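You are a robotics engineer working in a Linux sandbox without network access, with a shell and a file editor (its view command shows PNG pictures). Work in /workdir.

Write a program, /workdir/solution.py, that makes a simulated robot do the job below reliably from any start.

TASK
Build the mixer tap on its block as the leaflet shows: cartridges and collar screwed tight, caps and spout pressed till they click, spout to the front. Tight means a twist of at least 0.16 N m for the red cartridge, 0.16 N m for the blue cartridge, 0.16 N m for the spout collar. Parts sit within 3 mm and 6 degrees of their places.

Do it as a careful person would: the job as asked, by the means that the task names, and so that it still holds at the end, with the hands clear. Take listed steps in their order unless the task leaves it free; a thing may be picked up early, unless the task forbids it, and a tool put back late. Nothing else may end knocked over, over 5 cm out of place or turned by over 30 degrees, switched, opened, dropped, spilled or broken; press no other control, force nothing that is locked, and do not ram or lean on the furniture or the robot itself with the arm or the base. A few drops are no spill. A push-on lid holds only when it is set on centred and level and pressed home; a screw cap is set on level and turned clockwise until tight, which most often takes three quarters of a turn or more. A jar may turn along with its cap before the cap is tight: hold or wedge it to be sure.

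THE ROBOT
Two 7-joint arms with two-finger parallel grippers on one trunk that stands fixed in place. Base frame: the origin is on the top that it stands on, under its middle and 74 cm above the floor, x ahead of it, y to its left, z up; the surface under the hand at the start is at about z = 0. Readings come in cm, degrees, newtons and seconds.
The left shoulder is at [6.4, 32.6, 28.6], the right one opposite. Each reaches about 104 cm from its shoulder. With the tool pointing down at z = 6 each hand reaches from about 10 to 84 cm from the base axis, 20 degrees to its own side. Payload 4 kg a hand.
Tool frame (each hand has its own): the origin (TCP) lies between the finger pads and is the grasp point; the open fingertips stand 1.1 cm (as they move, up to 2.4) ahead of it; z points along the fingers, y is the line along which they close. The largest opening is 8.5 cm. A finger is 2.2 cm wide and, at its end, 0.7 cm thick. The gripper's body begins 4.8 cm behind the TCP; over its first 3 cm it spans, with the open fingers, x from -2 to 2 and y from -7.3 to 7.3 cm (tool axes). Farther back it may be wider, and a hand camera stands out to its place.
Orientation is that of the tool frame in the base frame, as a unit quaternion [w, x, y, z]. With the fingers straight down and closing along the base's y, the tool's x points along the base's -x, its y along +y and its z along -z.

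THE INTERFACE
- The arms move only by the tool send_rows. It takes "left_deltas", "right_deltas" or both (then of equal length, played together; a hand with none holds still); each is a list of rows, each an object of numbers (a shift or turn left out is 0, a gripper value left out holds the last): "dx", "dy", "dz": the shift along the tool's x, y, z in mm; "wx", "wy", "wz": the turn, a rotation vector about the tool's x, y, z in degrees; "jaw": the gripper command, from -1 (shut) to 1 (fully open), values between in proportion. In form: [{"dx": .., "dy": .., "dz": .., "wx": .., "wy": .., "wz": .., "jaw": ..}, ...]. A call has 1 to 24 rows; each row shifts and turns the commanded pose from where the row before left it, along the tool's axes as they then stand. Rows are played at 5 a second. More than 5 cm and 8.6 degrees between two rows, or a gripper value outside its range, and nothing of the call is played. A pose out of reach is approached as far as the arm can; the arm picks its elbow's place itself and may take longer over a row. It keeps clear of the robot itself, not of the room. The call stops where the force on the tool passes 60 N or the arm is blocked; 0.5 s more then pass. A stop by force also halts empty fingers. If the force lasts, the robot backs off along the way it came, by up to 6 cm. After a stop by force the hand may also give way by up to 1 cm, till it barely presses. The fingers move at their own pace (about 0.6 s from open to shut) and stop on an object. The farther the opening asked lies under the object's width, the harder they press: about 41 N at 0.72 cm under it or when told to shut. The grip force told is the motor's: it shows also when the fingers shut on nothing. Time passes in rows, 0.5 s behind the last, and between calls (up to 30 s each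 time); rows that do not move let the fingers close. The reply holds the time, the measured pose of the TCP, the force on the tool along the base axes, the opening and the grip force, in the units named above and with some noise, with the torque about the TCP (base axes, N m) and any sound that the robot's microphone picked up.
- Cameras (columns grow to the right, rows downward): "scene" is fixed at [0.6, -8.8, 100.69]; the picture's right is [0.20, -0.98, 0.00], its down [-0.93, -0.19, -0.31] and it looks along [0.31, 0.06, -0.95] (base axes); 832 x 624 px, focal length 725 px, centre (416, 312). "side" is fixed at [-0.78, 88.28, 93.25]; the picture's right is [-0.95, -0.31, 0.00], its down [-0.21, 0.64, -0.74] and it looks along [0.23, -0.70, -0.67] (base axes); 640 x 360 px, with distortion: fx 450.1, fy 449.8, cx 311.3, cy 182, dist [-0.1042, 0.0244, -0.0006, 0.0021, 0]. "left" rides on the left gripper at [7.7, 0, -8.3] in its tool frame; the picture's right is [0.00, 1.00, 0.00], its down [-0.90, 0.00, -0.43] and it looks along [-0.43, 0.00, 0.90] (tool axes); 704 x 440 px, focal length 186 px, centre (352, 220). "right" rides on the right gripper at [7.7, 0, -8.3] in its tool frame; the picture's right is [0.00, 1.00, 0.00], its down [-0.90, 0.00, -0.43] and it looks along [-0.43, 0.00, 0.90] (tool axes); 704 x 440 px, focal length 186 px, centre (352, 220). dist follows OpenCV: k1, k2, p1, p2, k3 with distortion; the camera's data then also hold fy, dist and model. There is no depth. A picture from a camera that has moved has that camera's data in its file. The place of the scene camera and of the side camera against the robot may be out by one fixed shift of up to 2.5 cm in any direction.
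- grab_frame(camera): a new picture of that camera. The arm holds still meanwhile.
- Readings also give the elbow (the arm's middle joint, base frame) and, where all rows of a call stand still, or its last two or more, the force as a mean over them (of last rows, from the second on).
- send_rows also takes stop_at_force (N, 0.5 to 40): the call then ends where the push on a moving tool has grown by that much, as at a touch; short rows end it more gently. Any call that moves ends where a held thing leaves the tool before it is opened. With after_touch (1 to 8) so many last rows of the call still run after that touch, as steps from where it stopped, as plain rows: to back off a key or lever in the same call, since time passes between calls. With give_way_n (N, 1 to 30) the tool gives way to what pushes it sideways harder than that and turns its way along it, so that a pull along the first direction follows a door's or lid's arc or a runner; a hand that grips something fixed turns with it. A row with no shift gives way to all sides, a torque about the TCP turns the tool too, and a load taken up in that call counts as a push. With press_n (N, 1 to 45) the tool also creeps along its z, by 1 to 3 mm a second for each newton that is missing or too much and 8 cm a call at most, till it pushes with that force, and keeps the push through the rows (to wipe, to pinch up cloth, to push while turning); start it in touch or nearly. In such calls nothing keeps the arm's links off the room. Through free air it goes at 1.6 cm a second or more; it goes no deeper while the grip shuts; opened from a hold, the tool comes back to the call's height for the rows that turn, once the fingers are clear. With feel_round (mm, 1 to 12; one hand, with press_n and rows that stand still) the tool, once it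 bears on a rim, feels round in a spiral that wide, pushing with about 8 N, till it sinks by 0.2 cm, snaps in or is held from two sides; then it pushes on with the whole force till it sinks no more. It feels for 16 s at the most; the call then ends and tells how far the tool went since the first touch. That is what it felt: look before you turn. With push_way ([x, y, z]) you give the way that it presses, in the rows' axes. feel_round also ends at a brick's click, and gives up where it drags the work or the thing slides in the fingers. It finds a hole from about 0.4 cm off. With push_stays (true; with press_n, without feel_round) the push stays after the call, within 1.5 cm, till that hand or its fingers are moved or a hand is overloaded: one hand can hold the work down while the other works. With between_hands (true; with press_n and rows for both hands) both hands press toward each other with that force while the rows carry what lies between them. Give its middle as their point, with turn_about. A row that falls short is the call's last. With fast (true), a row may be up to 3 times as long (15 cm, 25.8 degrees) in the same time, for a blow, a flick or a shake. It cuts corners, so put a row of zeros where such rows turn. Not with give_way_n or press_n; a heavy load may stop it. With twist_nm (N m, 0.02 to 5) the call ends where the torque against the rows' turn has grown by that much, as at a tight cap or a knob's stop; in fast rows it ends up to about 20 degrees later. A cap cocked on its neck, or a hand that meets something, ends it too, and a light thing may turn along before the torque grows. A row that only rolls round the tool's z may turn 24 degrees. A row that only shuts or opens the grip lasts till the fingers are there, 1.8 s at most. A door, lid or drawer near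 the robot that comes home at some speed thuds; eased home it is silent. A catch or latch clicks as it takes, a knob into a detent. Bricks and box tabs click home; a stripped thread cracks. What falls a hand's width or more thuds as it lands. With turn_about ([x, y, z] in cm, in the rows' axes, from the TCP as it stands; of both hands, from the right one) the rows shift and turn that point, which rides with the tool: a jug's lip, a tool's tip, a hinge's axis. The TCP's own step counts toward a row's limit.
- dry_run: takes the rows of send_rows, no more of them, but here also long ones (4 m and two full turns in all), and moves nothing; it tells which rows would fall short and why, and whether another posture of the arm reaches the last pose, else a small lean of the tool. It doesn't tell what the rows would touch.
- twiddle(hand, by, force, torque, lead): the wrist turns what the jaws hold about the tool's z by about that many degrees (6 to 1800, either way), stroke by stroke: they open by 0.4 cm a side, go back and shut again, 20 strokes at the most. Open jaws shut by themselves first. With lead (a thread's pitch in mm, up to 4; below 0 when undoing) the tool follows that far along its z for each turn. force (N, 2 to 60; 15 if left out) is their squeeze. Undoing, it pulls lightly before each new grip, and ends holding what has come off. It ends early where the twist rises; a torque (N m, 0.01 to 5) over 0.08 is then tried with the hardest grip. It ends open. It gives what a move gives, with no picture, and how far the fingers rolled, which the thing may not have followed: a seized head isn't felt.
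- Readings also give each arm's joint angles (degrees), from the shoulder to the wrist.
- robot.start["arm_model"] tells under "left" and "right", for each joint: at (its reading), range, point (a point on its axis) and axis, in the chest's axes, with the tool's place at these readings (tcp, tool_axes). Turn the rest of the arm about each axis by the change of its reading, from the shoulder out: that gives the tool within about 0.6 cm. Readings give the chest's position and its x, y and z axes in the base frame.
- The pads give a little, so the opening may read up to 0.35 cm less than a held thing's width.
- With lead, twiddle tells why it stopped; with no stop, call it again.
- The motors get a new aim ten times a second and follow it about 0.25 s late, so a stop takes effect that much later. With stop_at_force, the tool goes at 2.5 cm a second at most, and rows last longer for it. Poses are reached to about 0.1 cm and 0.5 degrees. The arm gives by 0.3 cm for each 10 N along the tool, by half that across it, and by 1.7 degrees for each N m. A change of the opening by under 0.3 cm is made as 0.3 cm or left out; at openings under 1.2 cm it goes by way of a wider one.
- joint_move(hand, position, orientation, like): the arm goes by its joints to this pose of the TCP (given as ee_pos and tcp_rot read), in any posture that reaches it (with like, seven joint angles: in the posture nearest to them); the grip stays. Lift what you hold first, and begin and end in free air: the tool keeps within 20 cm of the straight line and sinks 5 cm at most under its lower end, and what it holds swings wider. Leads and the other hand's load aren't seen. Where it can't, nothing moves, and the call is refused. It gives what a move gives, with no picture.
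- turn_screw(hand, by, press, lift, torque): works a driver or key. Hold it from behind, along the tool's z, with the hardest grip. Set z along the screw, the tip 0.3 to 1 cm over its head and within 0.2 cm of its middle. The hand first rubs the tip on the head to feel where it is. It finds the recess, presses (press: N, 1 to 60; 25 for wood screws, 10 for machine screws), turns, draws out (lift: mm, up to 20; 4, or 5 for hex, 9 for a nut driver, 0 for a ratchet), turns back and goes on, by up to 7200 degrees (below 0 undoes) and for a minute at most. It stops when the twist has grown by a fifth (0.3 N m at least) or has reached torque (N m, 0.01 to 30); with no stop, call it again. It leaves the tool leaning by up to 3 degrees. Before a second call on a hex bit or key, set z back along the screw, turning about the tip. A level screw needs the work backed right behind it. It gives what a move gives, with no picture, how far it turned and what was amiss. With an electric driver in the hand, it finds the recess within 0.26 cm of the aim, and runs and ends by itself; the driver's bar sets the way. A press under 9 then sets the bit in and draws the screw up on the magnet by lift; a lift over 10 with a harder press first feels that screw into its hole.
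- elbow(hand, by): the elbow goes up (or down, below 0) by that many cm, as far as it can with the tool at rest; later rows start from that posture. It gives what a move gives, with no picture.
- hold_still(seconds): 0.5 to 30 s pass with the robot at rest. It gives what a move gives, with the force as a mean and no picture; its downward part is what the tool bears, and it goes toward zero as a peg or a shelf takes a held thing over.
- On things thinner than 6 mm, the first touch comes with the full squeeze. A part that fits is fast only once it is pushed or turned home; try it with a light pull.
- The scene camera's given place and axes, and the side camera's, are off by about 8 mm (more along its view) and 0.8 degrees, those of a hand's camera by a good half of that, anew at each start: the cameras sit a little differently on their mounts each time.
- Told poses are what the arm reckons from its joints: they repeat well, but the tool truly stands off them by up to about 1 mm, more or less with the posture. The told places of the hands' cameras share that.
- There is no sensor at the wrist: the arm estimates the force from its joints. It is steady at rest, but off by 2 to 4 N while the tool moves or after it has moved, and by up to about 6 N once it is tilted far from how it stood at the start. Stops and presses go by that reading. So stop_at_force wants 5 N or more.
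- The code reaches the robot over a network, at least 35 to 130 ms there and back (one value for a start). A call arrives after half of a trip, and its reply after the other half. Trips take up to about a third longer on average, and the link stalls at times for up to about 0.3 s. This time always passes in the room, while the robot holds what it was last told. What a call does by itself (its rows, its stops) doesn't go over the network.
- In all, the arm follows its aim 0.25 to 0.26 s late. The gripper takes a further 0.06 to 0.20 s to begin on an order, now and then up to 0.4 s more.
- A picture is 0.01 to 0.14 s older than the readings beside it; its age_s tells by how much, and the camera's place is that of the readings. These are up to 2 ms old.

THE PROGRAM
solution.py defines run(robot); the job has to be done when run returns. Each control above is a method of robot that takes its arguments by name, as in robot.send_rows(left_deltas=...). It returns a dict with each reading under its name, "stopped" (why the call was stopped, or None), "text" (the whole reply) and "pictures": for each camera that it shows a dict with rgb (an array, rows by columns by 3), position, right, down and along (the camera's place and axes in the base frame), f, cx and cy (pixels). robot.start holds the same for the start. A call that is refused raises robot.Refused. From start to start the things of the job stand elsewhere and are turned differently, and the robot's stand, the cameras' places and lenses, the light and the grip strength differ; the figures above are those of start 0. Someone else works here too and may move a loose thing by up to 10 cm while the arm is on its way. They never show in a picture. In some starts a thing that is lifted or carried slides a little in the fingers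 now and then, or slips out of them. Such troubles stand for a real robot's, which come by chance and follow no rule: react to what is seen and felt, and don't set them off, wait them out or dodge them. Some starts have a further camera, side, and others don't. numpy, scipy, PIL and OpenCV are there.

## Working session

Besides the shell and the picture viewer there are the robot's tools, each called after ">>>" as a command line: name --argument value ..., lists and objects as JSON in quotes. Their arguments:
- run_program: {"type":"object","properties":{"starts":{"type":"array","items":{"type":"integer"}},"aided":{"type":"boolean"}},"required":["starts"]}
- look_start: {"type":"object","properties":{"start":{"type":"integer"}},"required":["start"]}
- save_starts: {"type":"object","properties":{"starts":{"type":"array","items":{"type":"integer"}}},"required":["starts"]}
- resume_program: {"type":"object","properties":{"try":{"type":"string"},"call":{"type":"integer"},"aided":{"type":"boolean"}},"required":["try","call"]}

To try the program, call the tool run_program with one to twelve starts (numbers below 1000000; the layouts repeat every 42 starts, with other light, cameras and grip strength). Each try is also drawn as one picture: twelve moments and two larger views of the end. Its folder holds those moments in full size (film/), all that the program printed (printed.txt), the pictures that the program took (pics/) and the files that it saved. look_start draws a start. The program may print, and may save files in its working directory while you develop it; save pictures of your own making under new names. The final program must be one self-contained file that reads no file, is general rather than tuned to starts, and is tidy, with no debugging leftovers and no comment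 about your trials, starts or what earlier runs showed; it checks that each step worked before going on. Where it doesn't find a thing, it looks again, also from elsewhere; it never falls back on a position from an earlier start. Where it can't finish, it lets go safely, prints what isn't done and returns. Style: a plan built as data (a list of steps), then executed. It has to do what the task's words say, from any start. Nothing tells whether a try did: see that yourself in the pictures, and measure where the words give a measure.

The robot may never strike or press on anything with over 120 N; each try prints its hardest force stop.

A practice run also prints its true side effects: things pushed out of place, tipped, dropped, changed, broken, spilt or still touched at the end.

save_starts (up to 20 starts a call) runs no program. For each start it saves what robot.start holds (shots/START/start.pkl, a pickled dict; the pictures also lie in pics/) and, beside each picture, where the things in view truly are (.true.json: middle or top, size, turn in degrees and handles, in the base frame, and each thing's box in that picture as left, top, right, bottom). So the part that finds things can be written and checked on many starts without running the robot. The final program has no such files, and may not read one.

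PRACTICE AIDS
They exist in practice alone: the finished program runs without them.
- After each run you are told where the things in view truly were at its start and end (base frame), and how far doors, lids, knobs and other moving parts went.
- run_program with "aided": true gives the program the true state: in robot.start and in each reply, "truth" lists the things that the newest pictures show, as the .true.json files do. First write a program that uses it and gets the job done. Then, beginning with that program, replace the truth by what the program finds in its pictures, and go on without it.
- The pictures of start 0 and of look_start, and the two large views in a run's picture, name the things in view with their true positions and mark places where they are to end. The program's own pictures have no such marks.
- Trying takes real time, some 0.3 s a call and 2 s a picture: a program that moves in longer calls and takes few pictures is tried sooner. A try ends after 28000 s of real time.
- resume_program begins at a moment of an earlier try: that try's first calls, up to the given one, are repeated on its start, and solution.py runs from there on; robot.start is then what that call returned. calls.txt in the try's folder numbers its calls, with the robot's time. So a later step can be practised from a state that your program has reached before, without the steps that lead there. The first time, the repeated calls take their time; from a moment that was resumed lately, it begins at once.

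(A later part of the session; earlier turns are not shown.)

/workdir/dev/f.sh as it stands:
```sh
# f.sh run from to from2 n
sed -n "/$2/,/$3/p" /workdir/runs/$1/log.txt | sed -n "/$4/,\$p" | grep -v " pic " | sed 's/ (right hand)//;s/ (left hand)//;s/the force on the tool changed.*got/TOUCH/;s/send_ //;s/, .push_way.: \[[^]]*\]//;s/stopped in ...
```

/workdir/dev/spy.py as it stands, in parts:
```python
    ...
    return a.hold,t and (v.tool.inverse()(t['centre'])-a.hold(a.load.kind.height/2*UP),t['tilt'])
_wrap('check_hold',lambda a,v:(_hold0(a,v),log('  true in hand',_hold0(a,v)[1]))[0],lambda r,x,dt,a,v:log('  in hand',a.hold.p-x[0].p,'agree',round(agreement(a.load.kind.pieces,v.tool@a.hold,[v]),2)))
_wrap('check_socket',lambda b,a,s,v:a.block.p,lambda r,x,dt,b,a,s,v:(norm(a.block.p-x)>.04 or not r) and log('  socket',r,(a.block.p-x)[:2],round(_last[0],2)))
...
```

```bash
cd /workdir && for r in $(ls runs | grep "^02[3-9]"); do echo "== $r"; grep -v "^[0-9]" runs/$r/log.txt | awk '/^STEP/{p=($0 ~ /filter|seal/)} p' | grep -v "^stock\|sighted\|lined up" | sed 's/take \(inlet \|valve \)\?//; s/\[[^]]*\] tilt [0-9]* tool/tool/; s/| true.*//; s/(array(//; s/ yaw [-0-9.]*//; s/  */ /g' | tr '\n' ' ' | sed 's/STEP/\nSTEP/g; s/ t [0-9.]* cpu [0-9]*//g; s/true in hand/T/g; s/inlet //g; s/valve //g; s/cost [0-9.]*//g' | cut -c1-330; echo; done 2>/dev/null | head -90
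```

```text
== 023_start0

STEP filter red filter left tool 20 hold [0.93 0. 2.86]    T [-0.08, 0.01, -0.06]), 0)  in hand [-0.12 0.01 -0. ] agree 0.39  lowered to 6.99 asked 7.0  FITTED filter [36.4, -11.4, 4.6] tilt 0 z [4.0, 5.2] socket [ 36.33 -11.35] 
STEP filter blue filter left tool 20 hold [-0.93 -0. 2.86]    T [ 0.06, -0.01, 0.01]), 0) TROUBLE in check_hold : the filter has slid in the fingers SET DOWN filter filter left tool 10 hold [ 0.49 -0. 2.88]    T [-0.03, -0.04, -0.02]), 1)  in hand [-0.08 0. 0. ] agree 0.32  lowered to 7.01 asked 7.01  FITTED filter [18.3, -12.7,
STEP seal red seal left tool 0 hold [0. 0. 2.79]    T [ 0.02, 0.03, -0.05]), 0)  in hand [-0.1 0. -0. ] agree 0.48  socket [-0.03 0.05]  lowered to 7.0 asked 7.03  FITTED seal [36.3, -11.4, 5.7] tilt 0 z [5.2, 6.2] socket [ 36.29 -11.29] 
STEP seal blue seal right tool 0 hold [0. 0. 2.79]    T [0.07, 0.01, 0.01]), 0)  in hand [ 0.08 -0. -0. ] agree 0.32  socket [-0.03 -0.08]  lowered to 6.95 asked 6.97  FITTED seal [18.4, -12.8, 5.7] tilt 0 z [5.2, 6.2] socket [ 18.33 -12.81] 
STEP spout seal spout spout seal left tool 10 hold [0.12 0. 2.96]    T [ 0.06, 0.05, -0.01]), 0)  in hand [-0.01 -0.01 0. ] agree 0.43  socket [-0.04 0.05]  lowered to 6.31 asked 6.35  FITTED spout seal [27.4, -12.1, 4.5] tilt 0 z [4.0, 5.0] socket [ 27.33 -12.03] 

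== 023_start1

STEP filter red filter left tool 0 hold [0. 0. 2.89]    T [-0.01, -0.01, 0.01]), 0)  in hand [-0.1 -0. 0. ] agree 0.34  lowered to 6.94 asked 6.89  FITTED filter [37.3, -9.6, 4.6] tilt 0 z [4.0, 5.2] socket [37.3 -9.64] 
STEP filter blue filter left tool 0 hold [0.35 0. 2.89]    T [-0.03, -0.02, 0.17]), 0)  in hand [ 0.06 0. -0. ] agree 0.29  lowered to 6.84 asked 6.83  FITTED filter [19.3, -9.9, 4.6] tilt 0 z [4.0, 5.2] socket [19.31 -9.92] 
STEP seal red seal left tool 20 hold [0.88 0. 2.77]    T [-0.06, -0.01, 0. ]), 1)  in hand [-0.03 -0. 0. ] agree 0.55  lowered to 7.12 asked 7.05  FITTED seal [37.3, -9.6, 5.7] tilt 0 z [5.2, 6.2] socket [37.29 -9.64] 
STEP seal blue seal right tool 0 hold [0. 0. 2.79]    T [ 0.05, -0.02, 0.01]), 1)  in hand [ 0.03 -0.01 -0. ] agree 0.45  lowered to 6.9 asked 6.96  FITTED seal [19.2, -9.9, 5.7] tilt 0 z [5.2, 6.2] socket [19.28 -9.91] 

== 023_start14

STEP filter red filter right tool 10 hold [0.49 0. 2.88]    T [ 0.02, -0.05, 0.04]), 0)  in hand [ 0.05 -0. 0. ] agree 0.31  socket [-0.11 -0.02]  lowered to 6.94 asked 6.95  FITTED filter [25.5, -12.2, 4.6] tilt 0 z [4.0, 5.2] socket [ 25.41 -12.14] 
STEP filter blue REARRANGE filter filter left tool 40 hold [-0.28 0. 2.73]    SIGHT WRONG [0.09 0.34 0. ] 0.30129099027131745 True SET DOWN filter filter left tool 10 hold [0.49 0. 2.88]    T [-0.01, -0.03, -0.01]), 0)  in hand [0.11 0. 0. ] agree 0.32  socket [0.05 0.01]  lowered to 6.92 asked 6.91  FITTED filter [31.7, -29.0, 
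STEP seal red seal left tool 0 hold [0. 0. 2.79]    T [-0.05, -0.03, 0. ]), 0)  in hand [-0.13 0. 0. ] agree 0.29  socket [-0.14 -0.02]  lowered to 6.92 asked 6.93  FITTED seal [25.5, -12.1, 5.7] tilt 0 z [5.2, 6.2] socket [ 25.42 -12.17] 
STEP seal blue REARRANGE seal seal right tool 30 hold [-0.58 0. 2.46]   SET DOWN seal seal left tool 10 hold [0.77 0. 2.78]    T [ 0.02, -0.02, -0.04]), 0)  in hand [-0.06 0. -0. ] agree 0.4  socket [ 0.11 -0.06]  lowered to 7.05 asked 7.08  FITTED seal [31.8, -29.1, 5.7] tilt 0 z [5.2, 6.2] socket [ 31.7 -29.13] 

== 023_start28

STEP filter red filter left tool 0 hold [-0.35 -0. 2.89]    T [-0. , -0. , -0.05]), 0)  in hand [ 0.01 0.01 -0. ] agree 0.41  lowered to 6.85 asked 6.83  FITTED filter [29.4, -0.4, 4.6] tilt 0 z [4.0, 5.2] socket [29.42 -0.43] 
STEP filter blue REARRANGE filter filter right tool 37 hold [-0.28 0. 2.71]   SET DOWN filter filter left tool 10 hold [0.49 0. 2.88]    T [0.04, 0.02, 0.04]), 0)  in hand [ 0.11 -0. -0. ] agree 0.25  lowered to 6.99 asked 6.94  FITTED filter [27.4, -18.3, 4.6] tilt 0 z [4.0, 5.2] socket [ 27.32 -18.3 ] 
STEP seal red REARRANGE seal seal right tool 26 hold [-0.12 0. 2.78]   SET DOWN seal seal left tool 10 hold [0.77 0. 2.78]    T [ 0.09, 0.01, -0.06]), 0)  in hand [-0.09 0.01 -0. ] agree 0.44  socket [-0.04 0.02]  lowered to 7.02 asked 7.02  FITTED seal [29.5, -0.4, 5.7] tilt 0 z [5.2, 6.2] socket [29.4 -0.4] 
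STEP seal blue REARRANGE seal seal left tool 33 hold [-0.12 0. 2.78]   SET DOWN seal seal left tool 10 hold [0.77 0. 2.78]    T [-0.03, 0.06, -0.06]), 0)  in hand [-0.04 0.01 0. ] agree 0.47  socket [ 0.06 -0.04]  lowered to 7.01 asked 7.0  FITTED seal [27.3, -18.3, 5.7] tilt 0 z [5.2, 6.2] socket [ 27.34 -18.32] 

== 023_start5

STEP filter red filter left tool 10 hold [ 0.49 -0. 2.88]   TROUBLE in : the filter is not where it was seen filter right tool 0 hold [0. 0. 2.89]    T [-0.04, 0. , -0.03]), 1)  in hand [-0.04 -0. 0. ] agree 0.4  socket [ 0.01 -0.09]  lowered to 6.85 asked 6.9  FITTED filter [17.2, -9.9, 4.6] tilt 0 z [4.0, 5.2] socket [ 17.27 -
STEP filter blue LOOK AROUND [28.5 28.1 1.6] filter left tool 0 hold [0. 0. 2.89]    T [ 0.03, -0.05, -0.05]), 1)  in hand [0.03 0.01 0. ] agree 0.3  lowered to 6.89 asked 6.91  FITTED filter [29.8, 3.0, 4.6] tilt 0 z [4.0, 5.2] socket [29.78 3.01] 
STEP seal red seal left tool 0 hold [-0.35 0. 2.79]    T [ 0.08, -0.04, -0.06]), 0)  in hand [-0.12 0. 0. ] agree 0.36  socket [-0.06 0.01]  lowered to 7.03 asked 6.97  FITTED seal [17.3, -9.9, 5.7] tilt 0 z [5.2, 6.2] socket [17.2 -9.92] 
STEP seal blue seal right tool 0 hold [0. 0. 2.79]    T [ 0.11, -0.02, -0.01]), 1)  in hand [-0. -0. 0.] agree 0.36  socket [-0.01 0.06]  lowered to 7.04 asked 6.99  FITTED seal [29.9, 3.0, 5.7] tilt 0 z [5.2, 6.2] socket [29.83 2.95] 
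STEP spout seal spout REARRANGE spout seal spout seal left tool 30 hold [0. 0. 2.77]   SET DOWN spout seal TROUBLE in set_down : a move was stopped: stopped in row 3 (left hand): the held thing left the tool; the commanded pose is now the measured one LOOK AROUND [42.05 -6.98 8.53] spout seal right tool 0 hold [0. 0. 2.77]    T 

== 023_start6

STEP filter red filter right tool 0 hold [0. 0. 2.89]    T [-0.04, 0.06, -0.05]), 0)  in hand [-0.04 0.01 0. ] agree 0.25  socket [ 0.04 -0.03]  lowered to 6.86 asked 6.88  FITTED filter [36.4, -6.5, 4.6] tilt 0 z [4.0, 5.2] socket [36.44 -6.59] 
STEP filter blue REARRANGE filter filter left tool 30 hold [-0.71 0. 2.66]   SET DOWN filter filter left tool 0 hold [0. 0. 2.89]    T [-0. , -0.1 , 0.05]), 0)  in hand [-0.01 -0. -0. ] agree 0.27  socket [ 0.02 -0.04]  lowered to 6.89 asked 6.86  FITTED filter [18.5, -4.0, 4.6] tilt 0 z [4.0, 5.2] socket [18.54 -4.05] 
STEP seal red seal left tool 10 hold [0.12 0. 2.98]    T [ 0.02, -0.14, -0. ]), 1)  in hand [-0.07 0. -0. ] agree 0.23  socket [-0.01 0.14]  lowered to 6.92 asked 6.92  FITTED seal [36.4, -6.6, 5.7] tilt 0 z [5.2, 6.2] socket [36.33 -6.52] 
STEP seal blue REARRANGE seal seal left tool 9 hold [1.31 0. 2.35]   SET DOWN seal seal left tool 10 hold [0.77 0. 2.78]    T [ 0.07, -0.04, -0.02]), 1)  in hand [-0.07 0. -0. ] agree 0.31  socket [-0.03 -0.1 ]  lowered to 7.03 asked 7.02  FITTED seal [18.7, -4.0, 5.7] tilt 0 z [5.2, 6.2] socket [18.49 -4.02] 

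== 024_start3

STEP filter red filter right tool 10 hold [0.14 0. 3.08]   TROUBLE in : the filter is not where it was seen 
STEP filter red LOOK AROUND [ 62.66 -51.09 1.53] filter right tool 0 hold [0. 0. 2.89]    T [-0.05, -0.03, -0.08]), 1)  in hand [ 0.06 -0.01 -0. ] agree 0.32  lowered to 6.87 asked 6.82  in bore True 0.44  FITTED filter [39.2, -25.4, 4.6] tilt 0 z [4.0, 5.2] socket [ 39.17 -25.4 ] 
STEP filter blue filter right tool 10 hold [ 0.49 -0. 2.88]    T [-0.04, -0.02, -0.13]), 0)  in hand [-0.04 -0. 0. ] agree 0.46  lowered to 6.88 asked 6.92  in bore True 0.51  FITTED filter [26.9, -38.7, 4.6] tilt 0 z [4.0, 5.2] socket [ 26.97 -38.63] 
STEP seal red seal right tool 0 hold [0. 0. 2.79]    T [ 0.09, -0.05, -0.03]), 0)  in hand [ 0.03 -0. -0. ] agree 0.4  lowered to 6.87 asked 6.9  in bore True 0.5  FITTED seal [39.2, -25.4, 5.7] tilt 0 z [5.2, 6.2] socket [ 39.16 -25.41] 
STEP seal blue seal right tool 0 hold [0. 0. 2.79]    T [ 0.04, -0.02, -0.01]), 0)  in hand [-0.07 0. 0. ] agree 0.31  socket True [ 0.02 -0.04] 0.67  lowered to 7.03 asked 6.96  in bore False 0.17 LOOK AROUND [ 26.97 -38.68 5.2 ] TROUBLE in drop_in : the seal does not show in the socket 
STEP seal blue RESURVEY 1 SURVEYED spout [ 73.29 -50.56 1. ] 1.65 -180 7s RESURVEY 2 TROUBLE in survey : the mats can't be viewed 
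STEP seal blue RESURVEY 1 SURVEYED spout [ 73.31 -50.59 1. ] 1.71 -180 6s LOOK AROUND [7.09 2.62 0.94] LOOK AROUND [ 1.3 -10.46 0.94] RESURVEY 2 SURVEYED spout [ 73.36 -50.51 1. ] 1.75 64 7s TROUBLE in locate : no seal is to be seen END 

== 024_start40

STEP filter red filter left tool 0 hold [0. 0. 2.89]    T [-0. , -0.03, -0.11]), 0)  in hand [-0.05 0. -0. ] agree 0.32  lowered to 6.86 asked 6.9  in bore True 0.49  FITTED filter [38.4, -11.4, 4.6] tilt 0 z [4.0, 5.2] socket [ 38.42 -11.33] 
STEP filter blue filter right tool 0 hold [0.65 0. 2.89]    T [ 0.03, -0.06, -0.11]), 1)  in hand [ 0.05 -0. 0. ] agree 0.34  lowered to 6.9 asked 6.86  in bore True 0.46  FITTED filter [22.4, -19.3, 4.6] tilt 0 z [4.0, 5.2] socket [ 22.3 -19.42] 
STEP seal red REARRANGE seal seal right tool 30 hold [-0.58 0. 2.46]   SET DOWN seal seal left tool 0 hold [0. 0. 2.79]    T [ 0.06, -0.03, -0.07]), 180)  in hand [-0.04 -0. 0. ] agree 0.4  lowered to 6.98 asked 6.94  in bore True 0.52  FITTED seal [38.4, -11.4, 5.7] tilt 180 z [5.2, 6.2] socket [ 38.41 -11.31] 
STEP seal blue REARRANGE seal seal right tool 30 hold [-0.58 0. 2.46]   SET DOWN seal seal right tool 0 hold [-0.65 -0. 2.79]    T [ 0. , -0.02, -0.01]), 0)  in hand [-0.04 -0. 0. ] agree 0.44  lowered to 7.0 asked 6.98  in bore True 0.47  FITTED seal [22.4, -19.4, 5.7] tilt 0 z [5.2, 6.2] socket [ 22.28 -19.42] 
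STEP spout seal spout spout seal left tool 0 hold [-0.65 -0. 2.77]    T [ 0.01, -0.03, -0.02]), 0)  in hand [-0.07 -0. 0. ] agree 0.46  socket True [0.07 0.06] 0.63  lowered to 6.4 asked 6.38  in bore True 0.92  FITTED spout seal [30.4, -15.4, 4.5] tilt 0 z [4.0, 5.0] socket [ 30.42 -15.29] 

== 025_start1

STEP filter red filter left tool 0 hold [0. 0. 2.89]    T [-0.01, -0.01, -0.08]), 0)  in hand [-0.13 -0. 0. ] agree 0.36  in bore True 0.44  FITTED filter [37.3, -9.7, 4.6] tilt 0 z [4.0, 5.2] socket [37.3 -9.61] 
STEP filter blue filter left tool 0 hold [ 0.35 -0. 2.89]    T [ 0.03, 0.03, -0.12]), 0)  in hand [ 0.03 -0. -0. ] agree 0.34  in bore True 0.47  FITTED filter [19.3, -9.9, 4.6] tilt 2 z [4.0, 5.3] socket [19.31 -9.91] 
STEP seal red seal right tool 0 hold [0. 0. 2.79]    T [ 0.03, 0.03, -0.02]), 0)  in hand [-0.07 0.01 0. ] agree 0.44  in bore True 0.45  FITTED seal [37.3, -9.6, 5.7] tilt 0 z [5.2, 6.2] socket [37.28 -9.63] 
STEP seal blue seal left tool 20 hold [0.88 0. 2.77]    T [ 0. , -0.03, -0.02]), 0)  in hand [-0.03 -0. -0. ] agree 0.59  in bore True 0.45  FITTED seal [19.3, -9.9, 5.7] tilt 2 z [5.2, 6.3] socket [19.3 -9.91] 
STEP spout seal spout REARRANGE spout seal spout seal left tool 42 hold [0. 0. 2.77]   SET DOWN spout seal TROUBLE in set_down : the spout seal has slipped 
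STEP spout seal spout LOOK AROUND [39.44 5.51 13.39] spout seal left tool 0 hold [0. 0. 2.77]    T [-0.01, -0.02, -0.06]), 1)  in hand [-0.04 -0. 0. ] agree 0.36  in bore True 0.92  FITTED spout seal [28.2, -9.8, 4.5] tilt 0 z [4.0, 5.0] socket [28.31 -9.8 ] 

== 025_start35

STEP filter red filter right tool 0 hold [0. 0. 2.89]    T [ 0.03, 0.03, -0.1 ]), 0)  in hand [-0.08 -0. 0. ] agree 0.41  in bore True 0.5  FITTED filter [34.0, -42.0, 4.6] tilt 0 z [4.0, 5.2] socket [ 34.01 -42.03] 
STEP filter blue filter right tool 0 hold [ 0.35 -0. 2.89]    T [ 0.02, 0.06, -0.11]), 0)  in hand [0.01 0. 0. ] agree 0.46  in bore True 0.49  FITTED filter [38.4, -24.6, 4.6] tilt 0 z [4.0, 5.2] socket [ 38.35 -24.57] 
STEP seal red seal right tool 0 hold [0. 0. 2.79]    T [ 0.01, 0.02, -0.02]), 1)  in hand [-0.07 0.01 -0. ] agree 0.43  in bore True 0.48  FITTED seal [34.0, -42.1, 5.7] tilt 0 z [5.2, 6.2] socket [ 34. -42.04] 
STEP seal blue seal right tool 0 hold [-0.35 0. 2.79]    T [-0.01, -0. , 0.01]), 0)  in hand [-0.05 -0. 0. ] agree 0.43  in bore True 0.49  FITTED seal [38.4, -24.6, 5.7] tilt 0 z [5.2, 6.2] socket [ 38.32 -24.56] 
STEP spout seal spout REARRANGE spout seal spout seal right tool 31 hold [0.07 0. 2.44]   SET DOWN spout seal spout seal right tool 0 hold [0. 0. 2.77]   TROUBLE in : the fingers did not shut on the spout seal 
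STEP spout seal spout spout seal right tool 0 hold [0. 0. 2.77]   TROUBLE in : the spout seal has slipped 
STEP spout seal spout LOOK AROUND [ 50.54 -37. 6.5 ] spout seal right tool 0 hold [0. 0. 2.77]    T [ 0.04, -0.03, -0.01]), 180)  in hand [-0.03 0. 0. ] agree 0.41  in bore True 0.92  FITTED spout seal [36.2, -33.3, 4.5] tilt 180 z [4.0, 5.0] socket [ 36.16 -33.3 ] 

== 025_start45

STEP filter red filter right tool 10 hold [0.14 0. 3.08]    T [-0.02, -0.01, -0.13]), 1)  in hand [-0.11 -0. 0. ] agree 0.25  in bore True 0.43  FITTED filter [39.2, -25.4, 4.6] tilt 0 z [4.0, 5.2] socket [ 39.15 -25.41] 
STEP filter blue filter right tool 10 hold [ 0.49 -0. 2.88]    T [-0.04, 0.02, -0.04]), 0)  in hand [-0.09 -0. 0. ] agree 0.29  in bore True 0.44  FITTED filter [26.9, -38.6, 4.6] tilt 0 z [4.0, 5.2] socket [ 26.95 -38.63] 
STEP seal red seal right tool 0 hold [0. 0. 2.79]    T [-0.04, 0.04, -0.05]), 0)  in hand [-0.09 -0. -0. ] agree 0.37  in bore True 0.42  FITTED seal [39.1, -25.3, 5.7] tilt 0 z [5.2, 6.2] socket [ 39.15 -25.42] 
STEP seal blue seal right tool 0 hold [0. 0. 2.79]    T [-0.02, 0.02, -0.06]), 1)  in hand [-0.07 0. -0. ] agree 0.28  in bore True 0.43  FITTED seal [26.9, -38.7, 5.7] tilt 0 z [5.2, 6.2] socket [ 26.93 -38.65] 
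STEP spout seal spout REARRANGE spout seal spout seal right tool 30 hold [0. 0. 2.77]   TROUBLE in : there is no clear way 
STEP spout seal spout REARRANGE spout seal spout seal right tool 30 hold [0. 0. 2.77]   TROUBLE in : there is no clear way 
STEP spout seal spout REARRANGE spout seal spout seal right tool 30 hold [0. 0. 2.77]   TROUBLE in : there is no clear way 
```

```bash
cd /workdir && for r in 025_start6 025_start7 025_start9 $(ls runs | grep "^02[6-9]"); do echo "== $r"; grep -v "^[0-9]" runs/$r/log.txt | awk '/^STEP/{p=($0 ~ /filter|seal/)} p' | grep -v "^stock\|sighted\|lined up" | sed 's/take \(inlet \|valve \)\?//; s/\[[^]]*\] tilt [0-9]* tool/tool/; s/| true.*//; s/(array(//; s/ yaw [-0-9.]*//; s/  */ /g' | tr '\n' ' ' | sed 's/STEP/\nSTEP/g; s/ t [0-9.]* cpu [0-9]*//g; s/true in hand/T/g; s/inlet //g; s/valve //g; s/cost [0-9.]*//g' | cut -c1-360 | head -7; echo; done 2>/dev/null | head -40; sh dev/f.sh 024_start3 "STEP valve seal blue" "in bore" "lined" 14;  sh dev/f.sh 025_start35 "STEP valve seal blue" "in bore" "in hand" 14
```

```text
== 025_start6

STEP filter red filter right tool 0 hold [0. 0. 2.89]    T [ 0.04, -0.03, -0.14]), 0)  in hand [-0.02 -0. 0. ] agree 0.31  in bore True 0.38  FITTED filter [36.4, -6.5, 4.6] tilt 0 z [4.0, 5.2] socket [36.4 -6.56] 
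STEP filter blue LOOK AROUND [43.69 40.75 0.82] RESURVEY 1 LOOK AROUND [43.76 40.64 0.85] RESURVEY 2 REARRANGE filter filter left tool 30 hold [-0.71 0. 2.66]   SET DOWN filter filter left tool 0 hold [0. 0. 2.89]    T [ 0.03, -0.03, -0.12]), 0)  in hand [-0.12 -0.01 -0. ] agree 0.29  in bore True 0.41  FITTED filter [18.6, -4.0, 4.6] tilt 0 z [4.0, 5.2] soc
STEP seal red REARRANGE seal seal right tool 30 hold [0.58 0. 2.46]   SET DOWN seal seal left tool 0 hold [0. 0. 2.79]    T [ 0.05, -0.03, -0.03]), 0)  in hand [-0.04 -0. 0. ] agree 0.24  in bore True 0.5  FITTED seal [36.4, -6.6, 5.7] tilt 0 z [5.2, 6.2] socket [36.34 -6.58] 
STEP seal blue seal left tool 10 hold [0.77 0. 2.78]    T [-0.06, -0.07, -0.01]), 1)  in hand [-0.03 -0. -0. ] agree 0.53  in bore True 0.45  FITTED seal [18.7, -4.1, 5.7] tilt 0 z [5.2, 6.2] socket [18.53 -4.06] 

== 025_start7

STEP filter red REARRANGE filter filter right tool 30 hold [-1.06 0. 2.68]   SET DOWN filter filter left tool 0 hold [0. 0. 2.89]   TROUBLE in : the filter is not where it was seen 
STEP filter red LOOK AROUND [27.14 6.47 0.53] filter left tool 0 hold [0. 0. 2.89]    T [ 0.02, 0.02, -0.06]), 0)  in hand [ 0.02 0. -0. ] agree 0.25  in bore True 0.38  FITTED filter [34.0, -9.8, 4.6] tilt 0 z [4.0, 5.2] socket [33.97 -9.81] 
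STEP filter blue filter left tool 0 hold [0. 0. 2.89]    T [-0.03, 0.04, -0.02]), 1)  in hand [-0.13 0. -0. ] agree 0.34  in bore True 0.49  FITTED filter [16.0, -10.3, 4.6] tilt 0 z [4.0, 5.2] socket [ 15.96 -10.21] 
STEP seal red seal right tool 20 hold [0.88 0. 2.77]    T [ 0.05, -0.08, -0.07]), 0)  in hand [-0.01 -0. 0. ] agree 0.31  in bore True 0.43  FITTED seal [33.9, -9.8, 5.7] tilt 0 z [5.2, 6.2] socket [33.94 -9.87] 
STEP seal blue seal left tool 0 hold [0. 0. 2.79]    T [-0.05, -0.04, -0. ]), 0)  in hand [-0.11 -0. -0. ] agree 0.49  in bore True 0.36  FITTED seal [15.9, -10.2, 5.7] tilt 0 z [5.2, 6.2] socket [ 15.95 -10.21] 
STEP spout seal spout REARRANGE spout seal spout seal left tool 30 hold [0. 0. 2.77]   SET DOWN spout seal spout seal left tool 0 hold [0. 0. 2.77]    T [ 0.03, 0.03, -0.03]), 0)  in hand [-0.02 0. 0. ] agree 0.34  in bore True 0.88  FITTED spout seal [24.9, -10.0, 4.5] tilt 0 z [4.0, 5.0] socket [ 24.96 -10.02] 

== 025_start9

STEP filter red filter right tool 0 hold [0. 0. 2.89]    T [ 0.01, 0.04, -0.02]), 0)  in hand [ 0.07 0.01 -0. ] agree 0.43  in bore True 0.49  FITTED filter [35.5, 0.3, 4.6] tilt 0 z [4.0, 5.2] socket [35.41 0.38] 
STEP filter blue filter left tool 0 hold [0. 0. 2.89]    T [ 0.04, -0.05, -0.14]), 0)  in hand [-0.06 -0.01 -0. ] agree 0.36  in bore True 0.41  FITTED filter [19.2, 8.1, 4.6] tilt 0 z [4.0, 5.2] socket [19.18 8.17] 
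STEP seal red seal right tool 20 hold [ 0.88 -0. 2.77]    T [ 0.04, -0.02, -0.03]), 1)  in hand [-0.07 -0. 0. ] agree 0.35  in bore True 0.45  FITTED seal [35.4, 0.4, 5.7] tilt 0 z [5.2, 6.2] socket [35.42 0.37] 
STEP seal blue seal left tool 0 hold [0. 0. 2.79]    T [ 0.13, 0.03, -0.06]), 1)  in hand [-0.03 0. 0. ] agree 0.44 TROUBLE in drop_in : the seal has slipped 
STEP seal blue LOOK AROUND [19.24 8.2 9.64]  in bore False 0.19 RESURVEY 1 RESURVEY 2 TROUBLE in locate : no seal is to be seen END 

== 026_start1

== 027_start1

== 028_start1

== 029_start1

  lined up; spins 36
218 r {'saf': 7} [26.98, -38.68, 9.81] F [-1.2, -1.5, 5.6] o 1.76 15 
  lowered to 7.03 asked 6.96
219 r  [26.98, -38.68, 9.81] F [-1.3, -1.4, 5.7] o 1.76 16 
220 r  [26.98, -38.68, 9.81] F [-0.3, -0.9, 1.1] o 2.68 0 
221 r  [27.06, -38.65, 13.59] F [-0.1, -0.9, -0.9] o 2.68 0 
222 r  [27.03, -38.64, 13.57] F [-0.4, -0.9, -0.3] o 1.48 0 
223 r joint  [26.55, -44.59, 9.82] F [0.3, 0.0, 0.3] o 1.48 0 
225 r joint  [30.06, -47.92, 11.79] F [-0.1, 0.7, 0.4] o 1.48 0 
  in bore False 0.17
STEP valve seal blue cpu 48
235 r joint  [58.07, -49.63, 15.13] F [-1.5, -1.0, 0.9] o 1.48 0 
237 r joint  [67.17, -41.95, 12.15] F [-2.1, -1.6, 1.3] o 1.48 0 
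239 r joint  [58.97, -40.28, 12.47] F [0.4, -1.6, 0.7] o 1.48 0 

  true in hand (array([-0.01, -0.  ,  0.01]), 0)
  in hand [-0.05 -0.    0.  ] agree 0.43
177 r {'saf': 14} [38.71, -24.57, 10.43] F [-1.1, 0.1, 1.2] o 1.72 11 
  lined up; spins 36
178 r {'saf': 7} [38.73, -24.57, 9.69] F [-1.2, -0.8, 1.3] o 1.72 12 
179 r {'saf': 14} [38.73, -24.57, 9.69] F [-1.2, -0.8, 1.4] o 1.72 12 
180 r  [38.73, -24.57, 9.69] F [-1.2, -0.8, 1.4] o 2.68 0 
181 r  [38.73, -24.57, 9.69] F [-1.1, -0.9, 1.4] o 1.48 0 
182 r  [38.72, -24.57, 9.68] F [-1.3, -0.8, 1.5] o 2.68 0 
183 r  [38.71, -24.62, 13.46] F [-0.6, -0.4, 1.2] o 2.68 0 
184 r  [38.71, -24.62, 13.44] F [-0.7, -0.2, 1.5] o 1.48 0 
185 r joint  [33.35, -27.79, 11.39] F [0.2, -0.1, 1.5] o 1.48 0 
186 r  [33.45, -27.79, 9.84] F [-1.5, -0.1, 2.0] o 1.48 0 
188 r joint  [30.11, -28.98, 9.87] F [-0.5, 0.4, 1.5] o 1.48 0 
```

```bash
cd /workdir && cat src/b_vision.py | sed -n 1,338p
```

```text
# ----------------------------------------------------------------------------------------------
# Pictures, and the outlines that shapes make in them
# ----------------------------------------------------------------------------------------------

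def sample(image, uv):
    """Interpolated image values at the pixel positions uv[..., 2]; zero outside the image."""
    flat = np.asarray(uv, np.float32).reshape(-1, 2)
    count = len(flat)
    flat = np.pad(flat, ((0, -count % 512 or 512 * (count == 0)), (0, 0))).reshape(-1, 512, 2)
    values = cv2.remap(image, flat, None, cv2.INTER_LINEAR, borderMode=cv2.BORDER_CONSTANT, borderValue=0)
    return values.reshape(-1, *image.shape[2:])[:count].reshape(np.shape(uv)[:-1] + image.shape[2:])


class View:
    """One picture with its camera. A hand camera's view also knows its tool and where the fingers are."""

    def __init__(self, picture, tool=None, opening=None, mount=None):
        self.rgb = np.asarray(picture["rgb"], np.uint8)[..., :3]
        axes = np.column_stack([picture[k] for k in ("right", "down", "along")]).astype(float)
        self.told = Pose(np.array(picture["position"], float), Rotation.from_matrix(axes).as_matrix())
        self.focal = np.array([picture["f"], picture.get("fy", picture["f"])], float)
        self.centre = np.array([picture["cx"], picture["cy"]], float) - 0.5
        self.dist = picture.get("dist")
        self.tool, self.opening = tool, opening
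        self.remount(mount)
        self.free = np.ones(self.rgb.shape[:2], np.uint8)
        self.free[:2] = self.free[-2:] = self.free[:, :2] = self.free[:, -2:] = 0
        if tool is not None:
            for corners in hand_boxes(opening):
                self.hide(tool(corners), 2 if mount else 8)
        self.brightness = np.percentile(self.tone().mean(-1)[self.free > 0], 75)
        self._edges = None

    def remount(self, mount):
        self.pose = self.told @ mount if mount else self.told
        self.eye = self.pose.p

    def hull(self, points):
        """The outline in the picture of the points' convex hull, as far as it lies before the camera."""
        depth = (points - self.eye) @ self.pose.axis - 1.0
        before, behind = depth > 0, depth <= 0
        share = (depth[before, None] / (depth[before, None] - depth[behind]))[..., None]
        cuts = points[before, None] * (1 - share) + points[behind] * share
        uv = self.project(np.vstack([points[before], cuts.reshape(-1, 3)])) if before.any() else np.full((1, 2), -50)
        return cv2.convexHull(uv.round().astype(np.int32))

    def hide(self, points, margin=1):
        """Marks the convex hull of the points as covering whatever lies behind it."""
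        hull = self.hull(points)
        cv2.fillConvexPoly(self.free, hull, 0)
        cv2.polylines(self.free, [hull], True, 0, 2 * margin - 1)

    def discount(self, slab):
        """Wipes out the edges of a slab whose place is known."""
        keep = np.ones_like(self.free)
        for z in (slab.low, slab.high):
            cv2.polylines(keep, [self.hull(replace(slab, low=z, high=z).corners())], True, 0, 2)
        self._edges = self.edges * keep[..., None]

    def project(self, points):
        local = (np.asarray(points, float) - self.eye) @ self.pose.R
        ab = local[..., :2] / np.maximum(local[..., 2:], 1e-2)
        if self.dist is not None:
            k1, k2, p1, p2, k3 = self.dist
            a, b = np.clip(ab[..., 0], -1.3, 1.3), np.clip(ab[..., 1], -1.3, 1.3)
            r = a * a + b * b
            s = 1 + r * (k1 + r * (k2 + r * k3))
            ab = np.stack([a * s + 2 * p1 * a * b + p2 * (r + 2 * a * a), b * s + 2 * p2 * a * b + p1 * (r + 2 * b * b)], -1)
        return ab * self.focal + self.centre

    def sees(self, points):
        return sample(self.free, self.project(points)) > 0

    def tone(self):
        """Log colour, so that contrast does not depend on the brightness."""
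        return np.log(self.rgb.astype(np.float32) + 14)

    def colour(self, points):
        return sample(self.rgb, self.project(points)).astype(float)

    @property
    def edges(self):
        """Per pixel: the edge's doubled direction as cosine and sine, near 1 on the crest of any clear edge,
        and the same scaled by the contrast."""
        if self._edges is None:
            tone = cv2.GaussianBlur(self.tone(), (0, 0), 0.7)
            gx, gy = (cv2.Scharr(tone, cv2.CV_32F, *order, scale=1 / 32) for order in ((1, 0), (0, 1)))
            xx, yy, xy = (cv2.transform(a * b, np.ones((1, 3)) / 3) for a, b in ((gx, gx), (gy, gy), (gx, gy)))
            power = xx + yy
            floor = 5 * np.median(power[::4, ::4]) + 0.012 ** 2
            crest = cv2.dilate(power, np.ones((3, 3), np.uint8)) + floor
            self._edges = np.dstack([(xx - yy) / crest, 2 * xy / crest, xx - yy, 2 * xy])
        return self._edges


@dataclass
class Tube:
    """A round piece of a shape, along the z axis of its frame. Its rims name the ends that show as edges.
    A mirror's outline shows less than that of a painted piece, and least where it stands upright."""
    radius: float
    low: float
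    high: float
    bore: float = 0.0
    rims: str = "low high"
    frame: Pose = field(default_factory=lambda: offset(0))
    shows: float = 1.0

    def outline(self, eyes, spacing):
        """Points and tangents of the rims and of the two side lines, for each eye."""
        points, tangents = [], []
        for end in self.rims.split():
            for r in filter(None, (self.radius, self.bore)):
                a = np.linspace(0, 2 * np.pi, max(8, int(2 * np.pi * r / spacing)), endpoint=False)
                ring = np.stack([r * np.cos(a), r * np.sin(a), np.full_like(a, getattr(self, end))], -1)
                points.append(np.broadcast_to(ring, (len(eyes), *ring.shape)))
                tangents.append(np.broadcast_to(np.stack([-np.sin(a), np.cos(a), 0 * a], -1), points[-1].shape))
        local = self.frame.inverse()(eyes)
        spread = np.arccos(np.clip(self.radius / np.maximum(norm(local[:, :2]), 1e-6), 0, 1))
        count = max(1, int((self.high - self.low) / spacing))
        z = self.low + (np.arange(count) + 0.5) / count * (self.high - self.low)
        for side in (-1, 1):
            a = (np.arctan2(local[:, 1], local[:, 0]) + side * spread)[:, None]
            points.append(np.stack(np.broadcast_arrays(self.radius * np.cos(a), self.radius * np.sin(a), z), -1))
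            tangents.append(np.broadcast_to(UP, points[-1].shape))
        return self.frame(np.concatenate(points, 1)), np.concatenate(tangents, 1) @ self.frame.R.T

    def blocks(self, points, eyes, skin=0.02):
        """Whether the sight lines from the points to the eyes pass through the tube."""
        back = self.frame.inverse()
        p = back(points)
        d = back(eyes) - p
        dz = np.where(np.abs(d[..., 2]) < 1e-6, 1e-6, d[..., 2])
        ta, tb = (self.low + skin - p[..., 2]) / dz, (self.high - skin - p[..., 2]) / dz
        t0, t1 = np.maximum(np.minimum(ta, tb), 0), np.minimum(np.maximum(ta, tb), 1)
        a = d[..., 0] ** 2 + d[..., 1] ** 2 + 1e-9
        b = p[..., 0] * d[..., 0] + p[..., 1] * d[..., 1]
        c = p[..., 0] ** 2 + p[..., 1] ** 2
        nearest, first, last = (c + t * (2 * b + a * t) for t in (np.minimum(np.maximum(-b / a, t0), t1), t0, t1))
        hit = (t1 > t0) & (nearest < (self.radius - skin) ** 2)
        return hit & (np.maximum(first, last) > (self.bore + skin) ** 2) if self.bore else hit

    def corners(self):
        return self.frame([self.radius * heading(a) + z * UP for a in range(0, 360, 30) for z in (self.low, self.high)])

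    def distance(self, points):
        p = (points - self.frame.p) @ self.frame.R
        return outside(norm(p[..., :2]) - self.radius, np.maximum(self.low - p[..., 2], p[..., 2] - self.high))


@dataclass
class Slab:
    """A box whose top face gives its outline."""
    half: tuple
    low: float
    high: float
    frame: Pose = field(default_factory=lambda: offset(0))
    shows: float = 1.0

    def outline(self, eyes, spacing):
        points, tangents = [], []
        for k, side in itertools.product((0, 1), (-1, 1)):
            along = np.arange(0.3 - self.half[k], self.half[k] - 0.29, 3 * spacing)
            line = np.outer(along, np.eye(3)[k]) + side * self.half[1 - k] * np.eye(3)[1 - k]
            facing = side * self.frame.inverse()(eyes)[:, 1 - k] > self.half[1 - k]
            points.append(line + np.where(facing, self.low, self.high)[:, None, None] * UP)
            tangents.append(np.broadcast_to(np.eye(3)[k], points[-1].shape))
        return self.frame(np.concatenate(points, 1)), np.concatenate(tangents, 1) @ self.frame.R.T

    def blocks(self, points, eyes, skin=0.03):
        back = self.frame.inverse()
        p = back(points)
        d = back(eyes) - p
        d = np.where(np.abs(d) < 1e-6, 1e-6, d)
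        ta = (np.array([-self.half[0], -self.half[1], self.low]) + skin - p) / d
        tb = (np.array([self.half[0], self.half[1], self.high]) - skin - p) / d
        return (np.minimum(np.maximum(ta, tb).min(-1), 1) > np.maximum(np.minimum(ta, tb).max(-1), 0)) & (self.high > self.low)

    def corners(self):
        return self.frame(list(itertools.product(*((-half, half) for half in self.half), (self.low, self.high))))

    def distance(self, points):
        x, y, z = np.moveaxis((points - self.frame.p) @ self.frame.R, -1, 0)
        return outside(outside(np.abs(x) - self.half[0], np.abs(y) - self.half[1]), np.maximum(self.low - z, z - self.high))


def outside(a, b):
    """The signed distance from a solid, given those from two of its bounds that meet squarely."""
    return np.hypot(np.maximum(a, 0), np.maximum(b, 0)) + np.minimum(np.maximum(a, b), 0)


def offset(x, y=0.0, z=0.0):
    return Pose(np.array([x, y, z], float), np.eye(3))


def rod(a, b, radius, rims="", shows=1.0):
    way = np.subtract(b, a)
    return Tube(radius, 0.0, norm(way), 0.0, rims, Pose(np.array(a, float), swing(UP, way)), shows)


def placed(pieces, pose):
    return [replace(piece, frame=pose @ piece.frame) for piece in pieces]


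def outlines(pieces, view, places, turns, spacing=0.2, screens=()):
    """The outline of a shape for many poses at once: its points in space, the image normals, and which are seen."""
    eyes = np.einsum("hi,hij->hj", view.eye - places, turns)
    points, tangents = zip(*(piece.outline(eyes, spacing) for piece in pieces))
    counts = [each.shape[1] for each in points]
    shows = np.repeat([piece.shows for piece in pieces], counts)
    upright = turns[:, 2] @ np.repeat([piece.frame.axis for piece in pieces], counts, axis=0).T
    points, tangents = np.concatenate(points, 1), np.concatenate(tangents, 1)
    seen = np.ones(points.shape[:2], bool)
    for piece in pieces:
        seen &= ~piece.blocks(points, eyes[:, None])
    points, tangents = points @ turns.transpose(0, 2, 1) + places[:, None], tangents @ turns.transpose(0, 2, 1)
    for piece in screens:
        seen &= ~piece.blocks(points, view.eye)
    uv = view.project(points)
    step = (view.project(points + 0.01 * tangents) - uv) * 100
    weight = seen * norm(step) * norm(points - view.eye) / view.focal[0]
    return points, uv, unit(step[..., ::-1] * [1, -1]), np.minimum(weight, 1.0) * shows ** (3 ** upright)


def doubled(normals):
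    return np.stack([normals[..., 0] ** 2 - normals[..., 1] ** 2, 2 * normals[..., 0] * normals[..., 1]], -1)


def outline(pieces, pose, view, spacing=0.15, screens=()):
    """The seen outline of a shape in one pose."""
    points, uv, normals, weight = (a[0] for a in outlines(pieces, view, pose.p[None], pose.R[None], spacing, screens))
    keep = (weight > 0.05) & (sample(view.free, uv) > 0)
    return points[keep], uv[keep], normals[keep], weight[keep]


def agreement(pieces, pose, views, screens=(), spacing=0.15):
    """How well the outline lies on edges of the pictures, from about 0 to 1."""
    total = count = 0.0
    for view in views:
        _, uv, normals, weight = outline(pieces, pose, view, spacing, screens)
        total += weight @ (sample(view.edges, uv)[:, :2] * doubled(normals)).sum(-1)
        count += weight.sum()
    return total / (count + 3.0)


def edge_offsets(view, uv, normals, reach):
    """For each outline point: how far along its normal the best edge lies, in pixels, and how clear that is."""
    steps = np.arange(-reach - 0.5, reach + 0.6, 0.5)
    found = sample(view.edges, uv[:, None] + steps[:, None] * normals[:, None])
    clear, power = ((found[..., k:k + 2] * doubled(normals)[:, None]).sum(-1) for k in (0, 2))
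    power = np.sqrt(np.maximum(power, 0))
    crest = (power[:, 1:-1] >= power[:, :-2]) & (power[:, 1:-1] > power[:, 2:])
    merit = crest * np.maximum(clear[:, 1:-1], 0) * np.sqrt(power[:, 1:-1]) * np.exp(-(steps[1:-1] / reach) ** 2)
    i, k = np.arange(len(uv)), merit.argmax(1) + 1
    before, at, after = power[i, k - 1], power[i, k], power[i, k + 1]
    shift = 0.25 * (after - before) / np.maximum(2 * at - before - after, 1e-6)
    return steps[k] + np.clip(shift, -0.25, 0.25), np.where(merit[i, k - 1] > 0, np.clip(clear[i, k], 0, 1), 0)


def motion_rows(view, points, uv, normals, pivot):
    """Pixels moved along the normals for each cm of shift and each radian of turn about the pivot."""
    slope = np.stack([((view.project(points + 0.01 * e) - uv) * normals).sum(-1) * 100 for e in np.eye(3)], -1)
    return np.hstack([slope, np.cross(points - pivot, slope)])


def refine(pieces, pose, views, freedom, screens=(), reaches=(2.5, 2, 1.5, 1.5, 1, 1), spacing=0.15):
    """Moves a shape onto the nearest edges. The freedom tells how far it may plausibly shift (cm) and turn (degrees)
    along the base's axes, or lists such ways as rows."""
    ways = np.array(freedom, float)
    ways = (np.diag(ways) if ways.ndim == 1 else ways) * [1, 1, 1, *[np.pi / 180] * 3]
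    gone = np.zeros(len(ways))
    for reach in reaches if views else ():
        rows, offsets, weights = [], [], []
        for view in views:
            points, uv, normals, weight = outline(pieces, pose, view, spacing, screens)
            gap, clear = edge_offsets(view, uv, normals, reach)
            rows.append(motion_rows(view, points, uv, normals, pose.p) @ ways.T)
            offsets.append(gap)
            weights.append(weight * clear)
        A, b, weight = np.vstack(rows), np.concatenate(offsets), np.concatenate(weights)
        step = np.zeros(len(ways))
        for softness in (reach, 0.5 * reach, 0.4 * reach):
            w = weight / (1 + ((b - A @ step) / softness) ** 2)
            step = np.linalg.solve((A.T * w) @ A + np.eye(len(ways)), (A.T * w) @ b - gone)
        gone += step
        move = step @ ways
        pose = Pose(pose.p + move[:3], cv2.Rodrigues(move[3:])[0] @ pose.R)
    return pose


def scan(pieces, views, places, turns, shifts, screens=(), spacing=0.2):
    """The agreement for every pose (place and turn) moved by every shift."""
    total, count = np.zeros((len(turns), len(shifts))), np.full((len(turns), 1), 3.0)
    for view in views:
        _, uv, normals, weight = outlines(pieces, view, places, turns, spacing, screens)
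        weight = weight * (sample(view.free, uv) > 0)
        if not weight.any():
            continue
        middle = places.mean(0)
        moves = view.project(middle + shifts) - view.project(middle)
        pad = np.minimum(np.ceil(np.abs(moves).max(0)), 200).astype(int) + 1
        low = np.floor(uv[weight > 0].min(0)).astype(int)
        size = np.ceil(uv[weight > 0].max(0)).astype(int) - low + 2
        shift = np.float32([[1, 0, pad[0] - low[0]], [0, 1, pad[1] - low[1]]])
        patch, free = (cv2.warpAffine(image, shift, tuple(size + 2 * pad), flags=cv2.INTER_NEAREST) for image in (view.edges, view.free))
        patch = patch[..., :2] * free[..., None]
        for h in np.flatnonzero(weight.any(1)):
            keep = weight[h] > 0
            cells = np.round(uv[h, keep] - low).astype(int)
            stencil = np.zeros((size[1], size[0], 2), np.float32)
            np.add.at(stencil, (cells[:, 1], cells[:, 0]), doubled(normals[h, keep]) * weight[h, keep, None])
            total[h] += sample(cv2.matchTemplate(patch, stencil, cv2.TM_CCORR), moves + pad)
        count += weight.sum(1, keepdims=True)
    return total / count


def grid(reach, step):
    a = np.arange(-reach, reach + step / 2, step)
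    points = np.stack(np.broadcast_arrays(a[:, None], a, 0.0), -1).reshape(-1, 3)
    return points[norm(points) <= reach + 1e-6]


def tip_reach(opening):
    """How far the fingertips stand ahead of the TCP; the fingers swing on links."""
    return np.sqrt(5.75 ** 2 - (opening / 2 - 0.57) ** 2) - 3.3


def hand_boxes(opening):
    """Corners of convex pieces that cover the fingers and the palm, in the tool's frame."""
    half, tip = opening / 2, tip_reach(opening) - 0.3
    pieces = [list(itertools.product((-2.0, 2.0), (-3.8, 3.8), (-4.8, -8.0))), list(itertools.product((-3.6, 3.6), (-2.0, 2.0), (-6.0, -8.0)))]
    for side in (-1, 1):
        pieces.append(list(itertools.product((-1.1, 1.1), (side * half, side * (half + 0.65)), (tip, tip - 3.5))))
        pieces.append(list(itertools.product((-0.75, 0.75), (side * half, side * (half + 1.4)), (tip - 0.6, tip - 4.5))))
        pieces.append(list(itertools.product((-1.95, 1.95), (side * (half + 0.1), side * (half + 3.2)), (tip - 4.2, tip - 5.5)))
                      + list(itertools.product((-1.95, 1.95), (side * 0.6, side * (half / 2 + 5.2)), (-7.5,))))
    return [np.array(piece) for piece in pieces]
```

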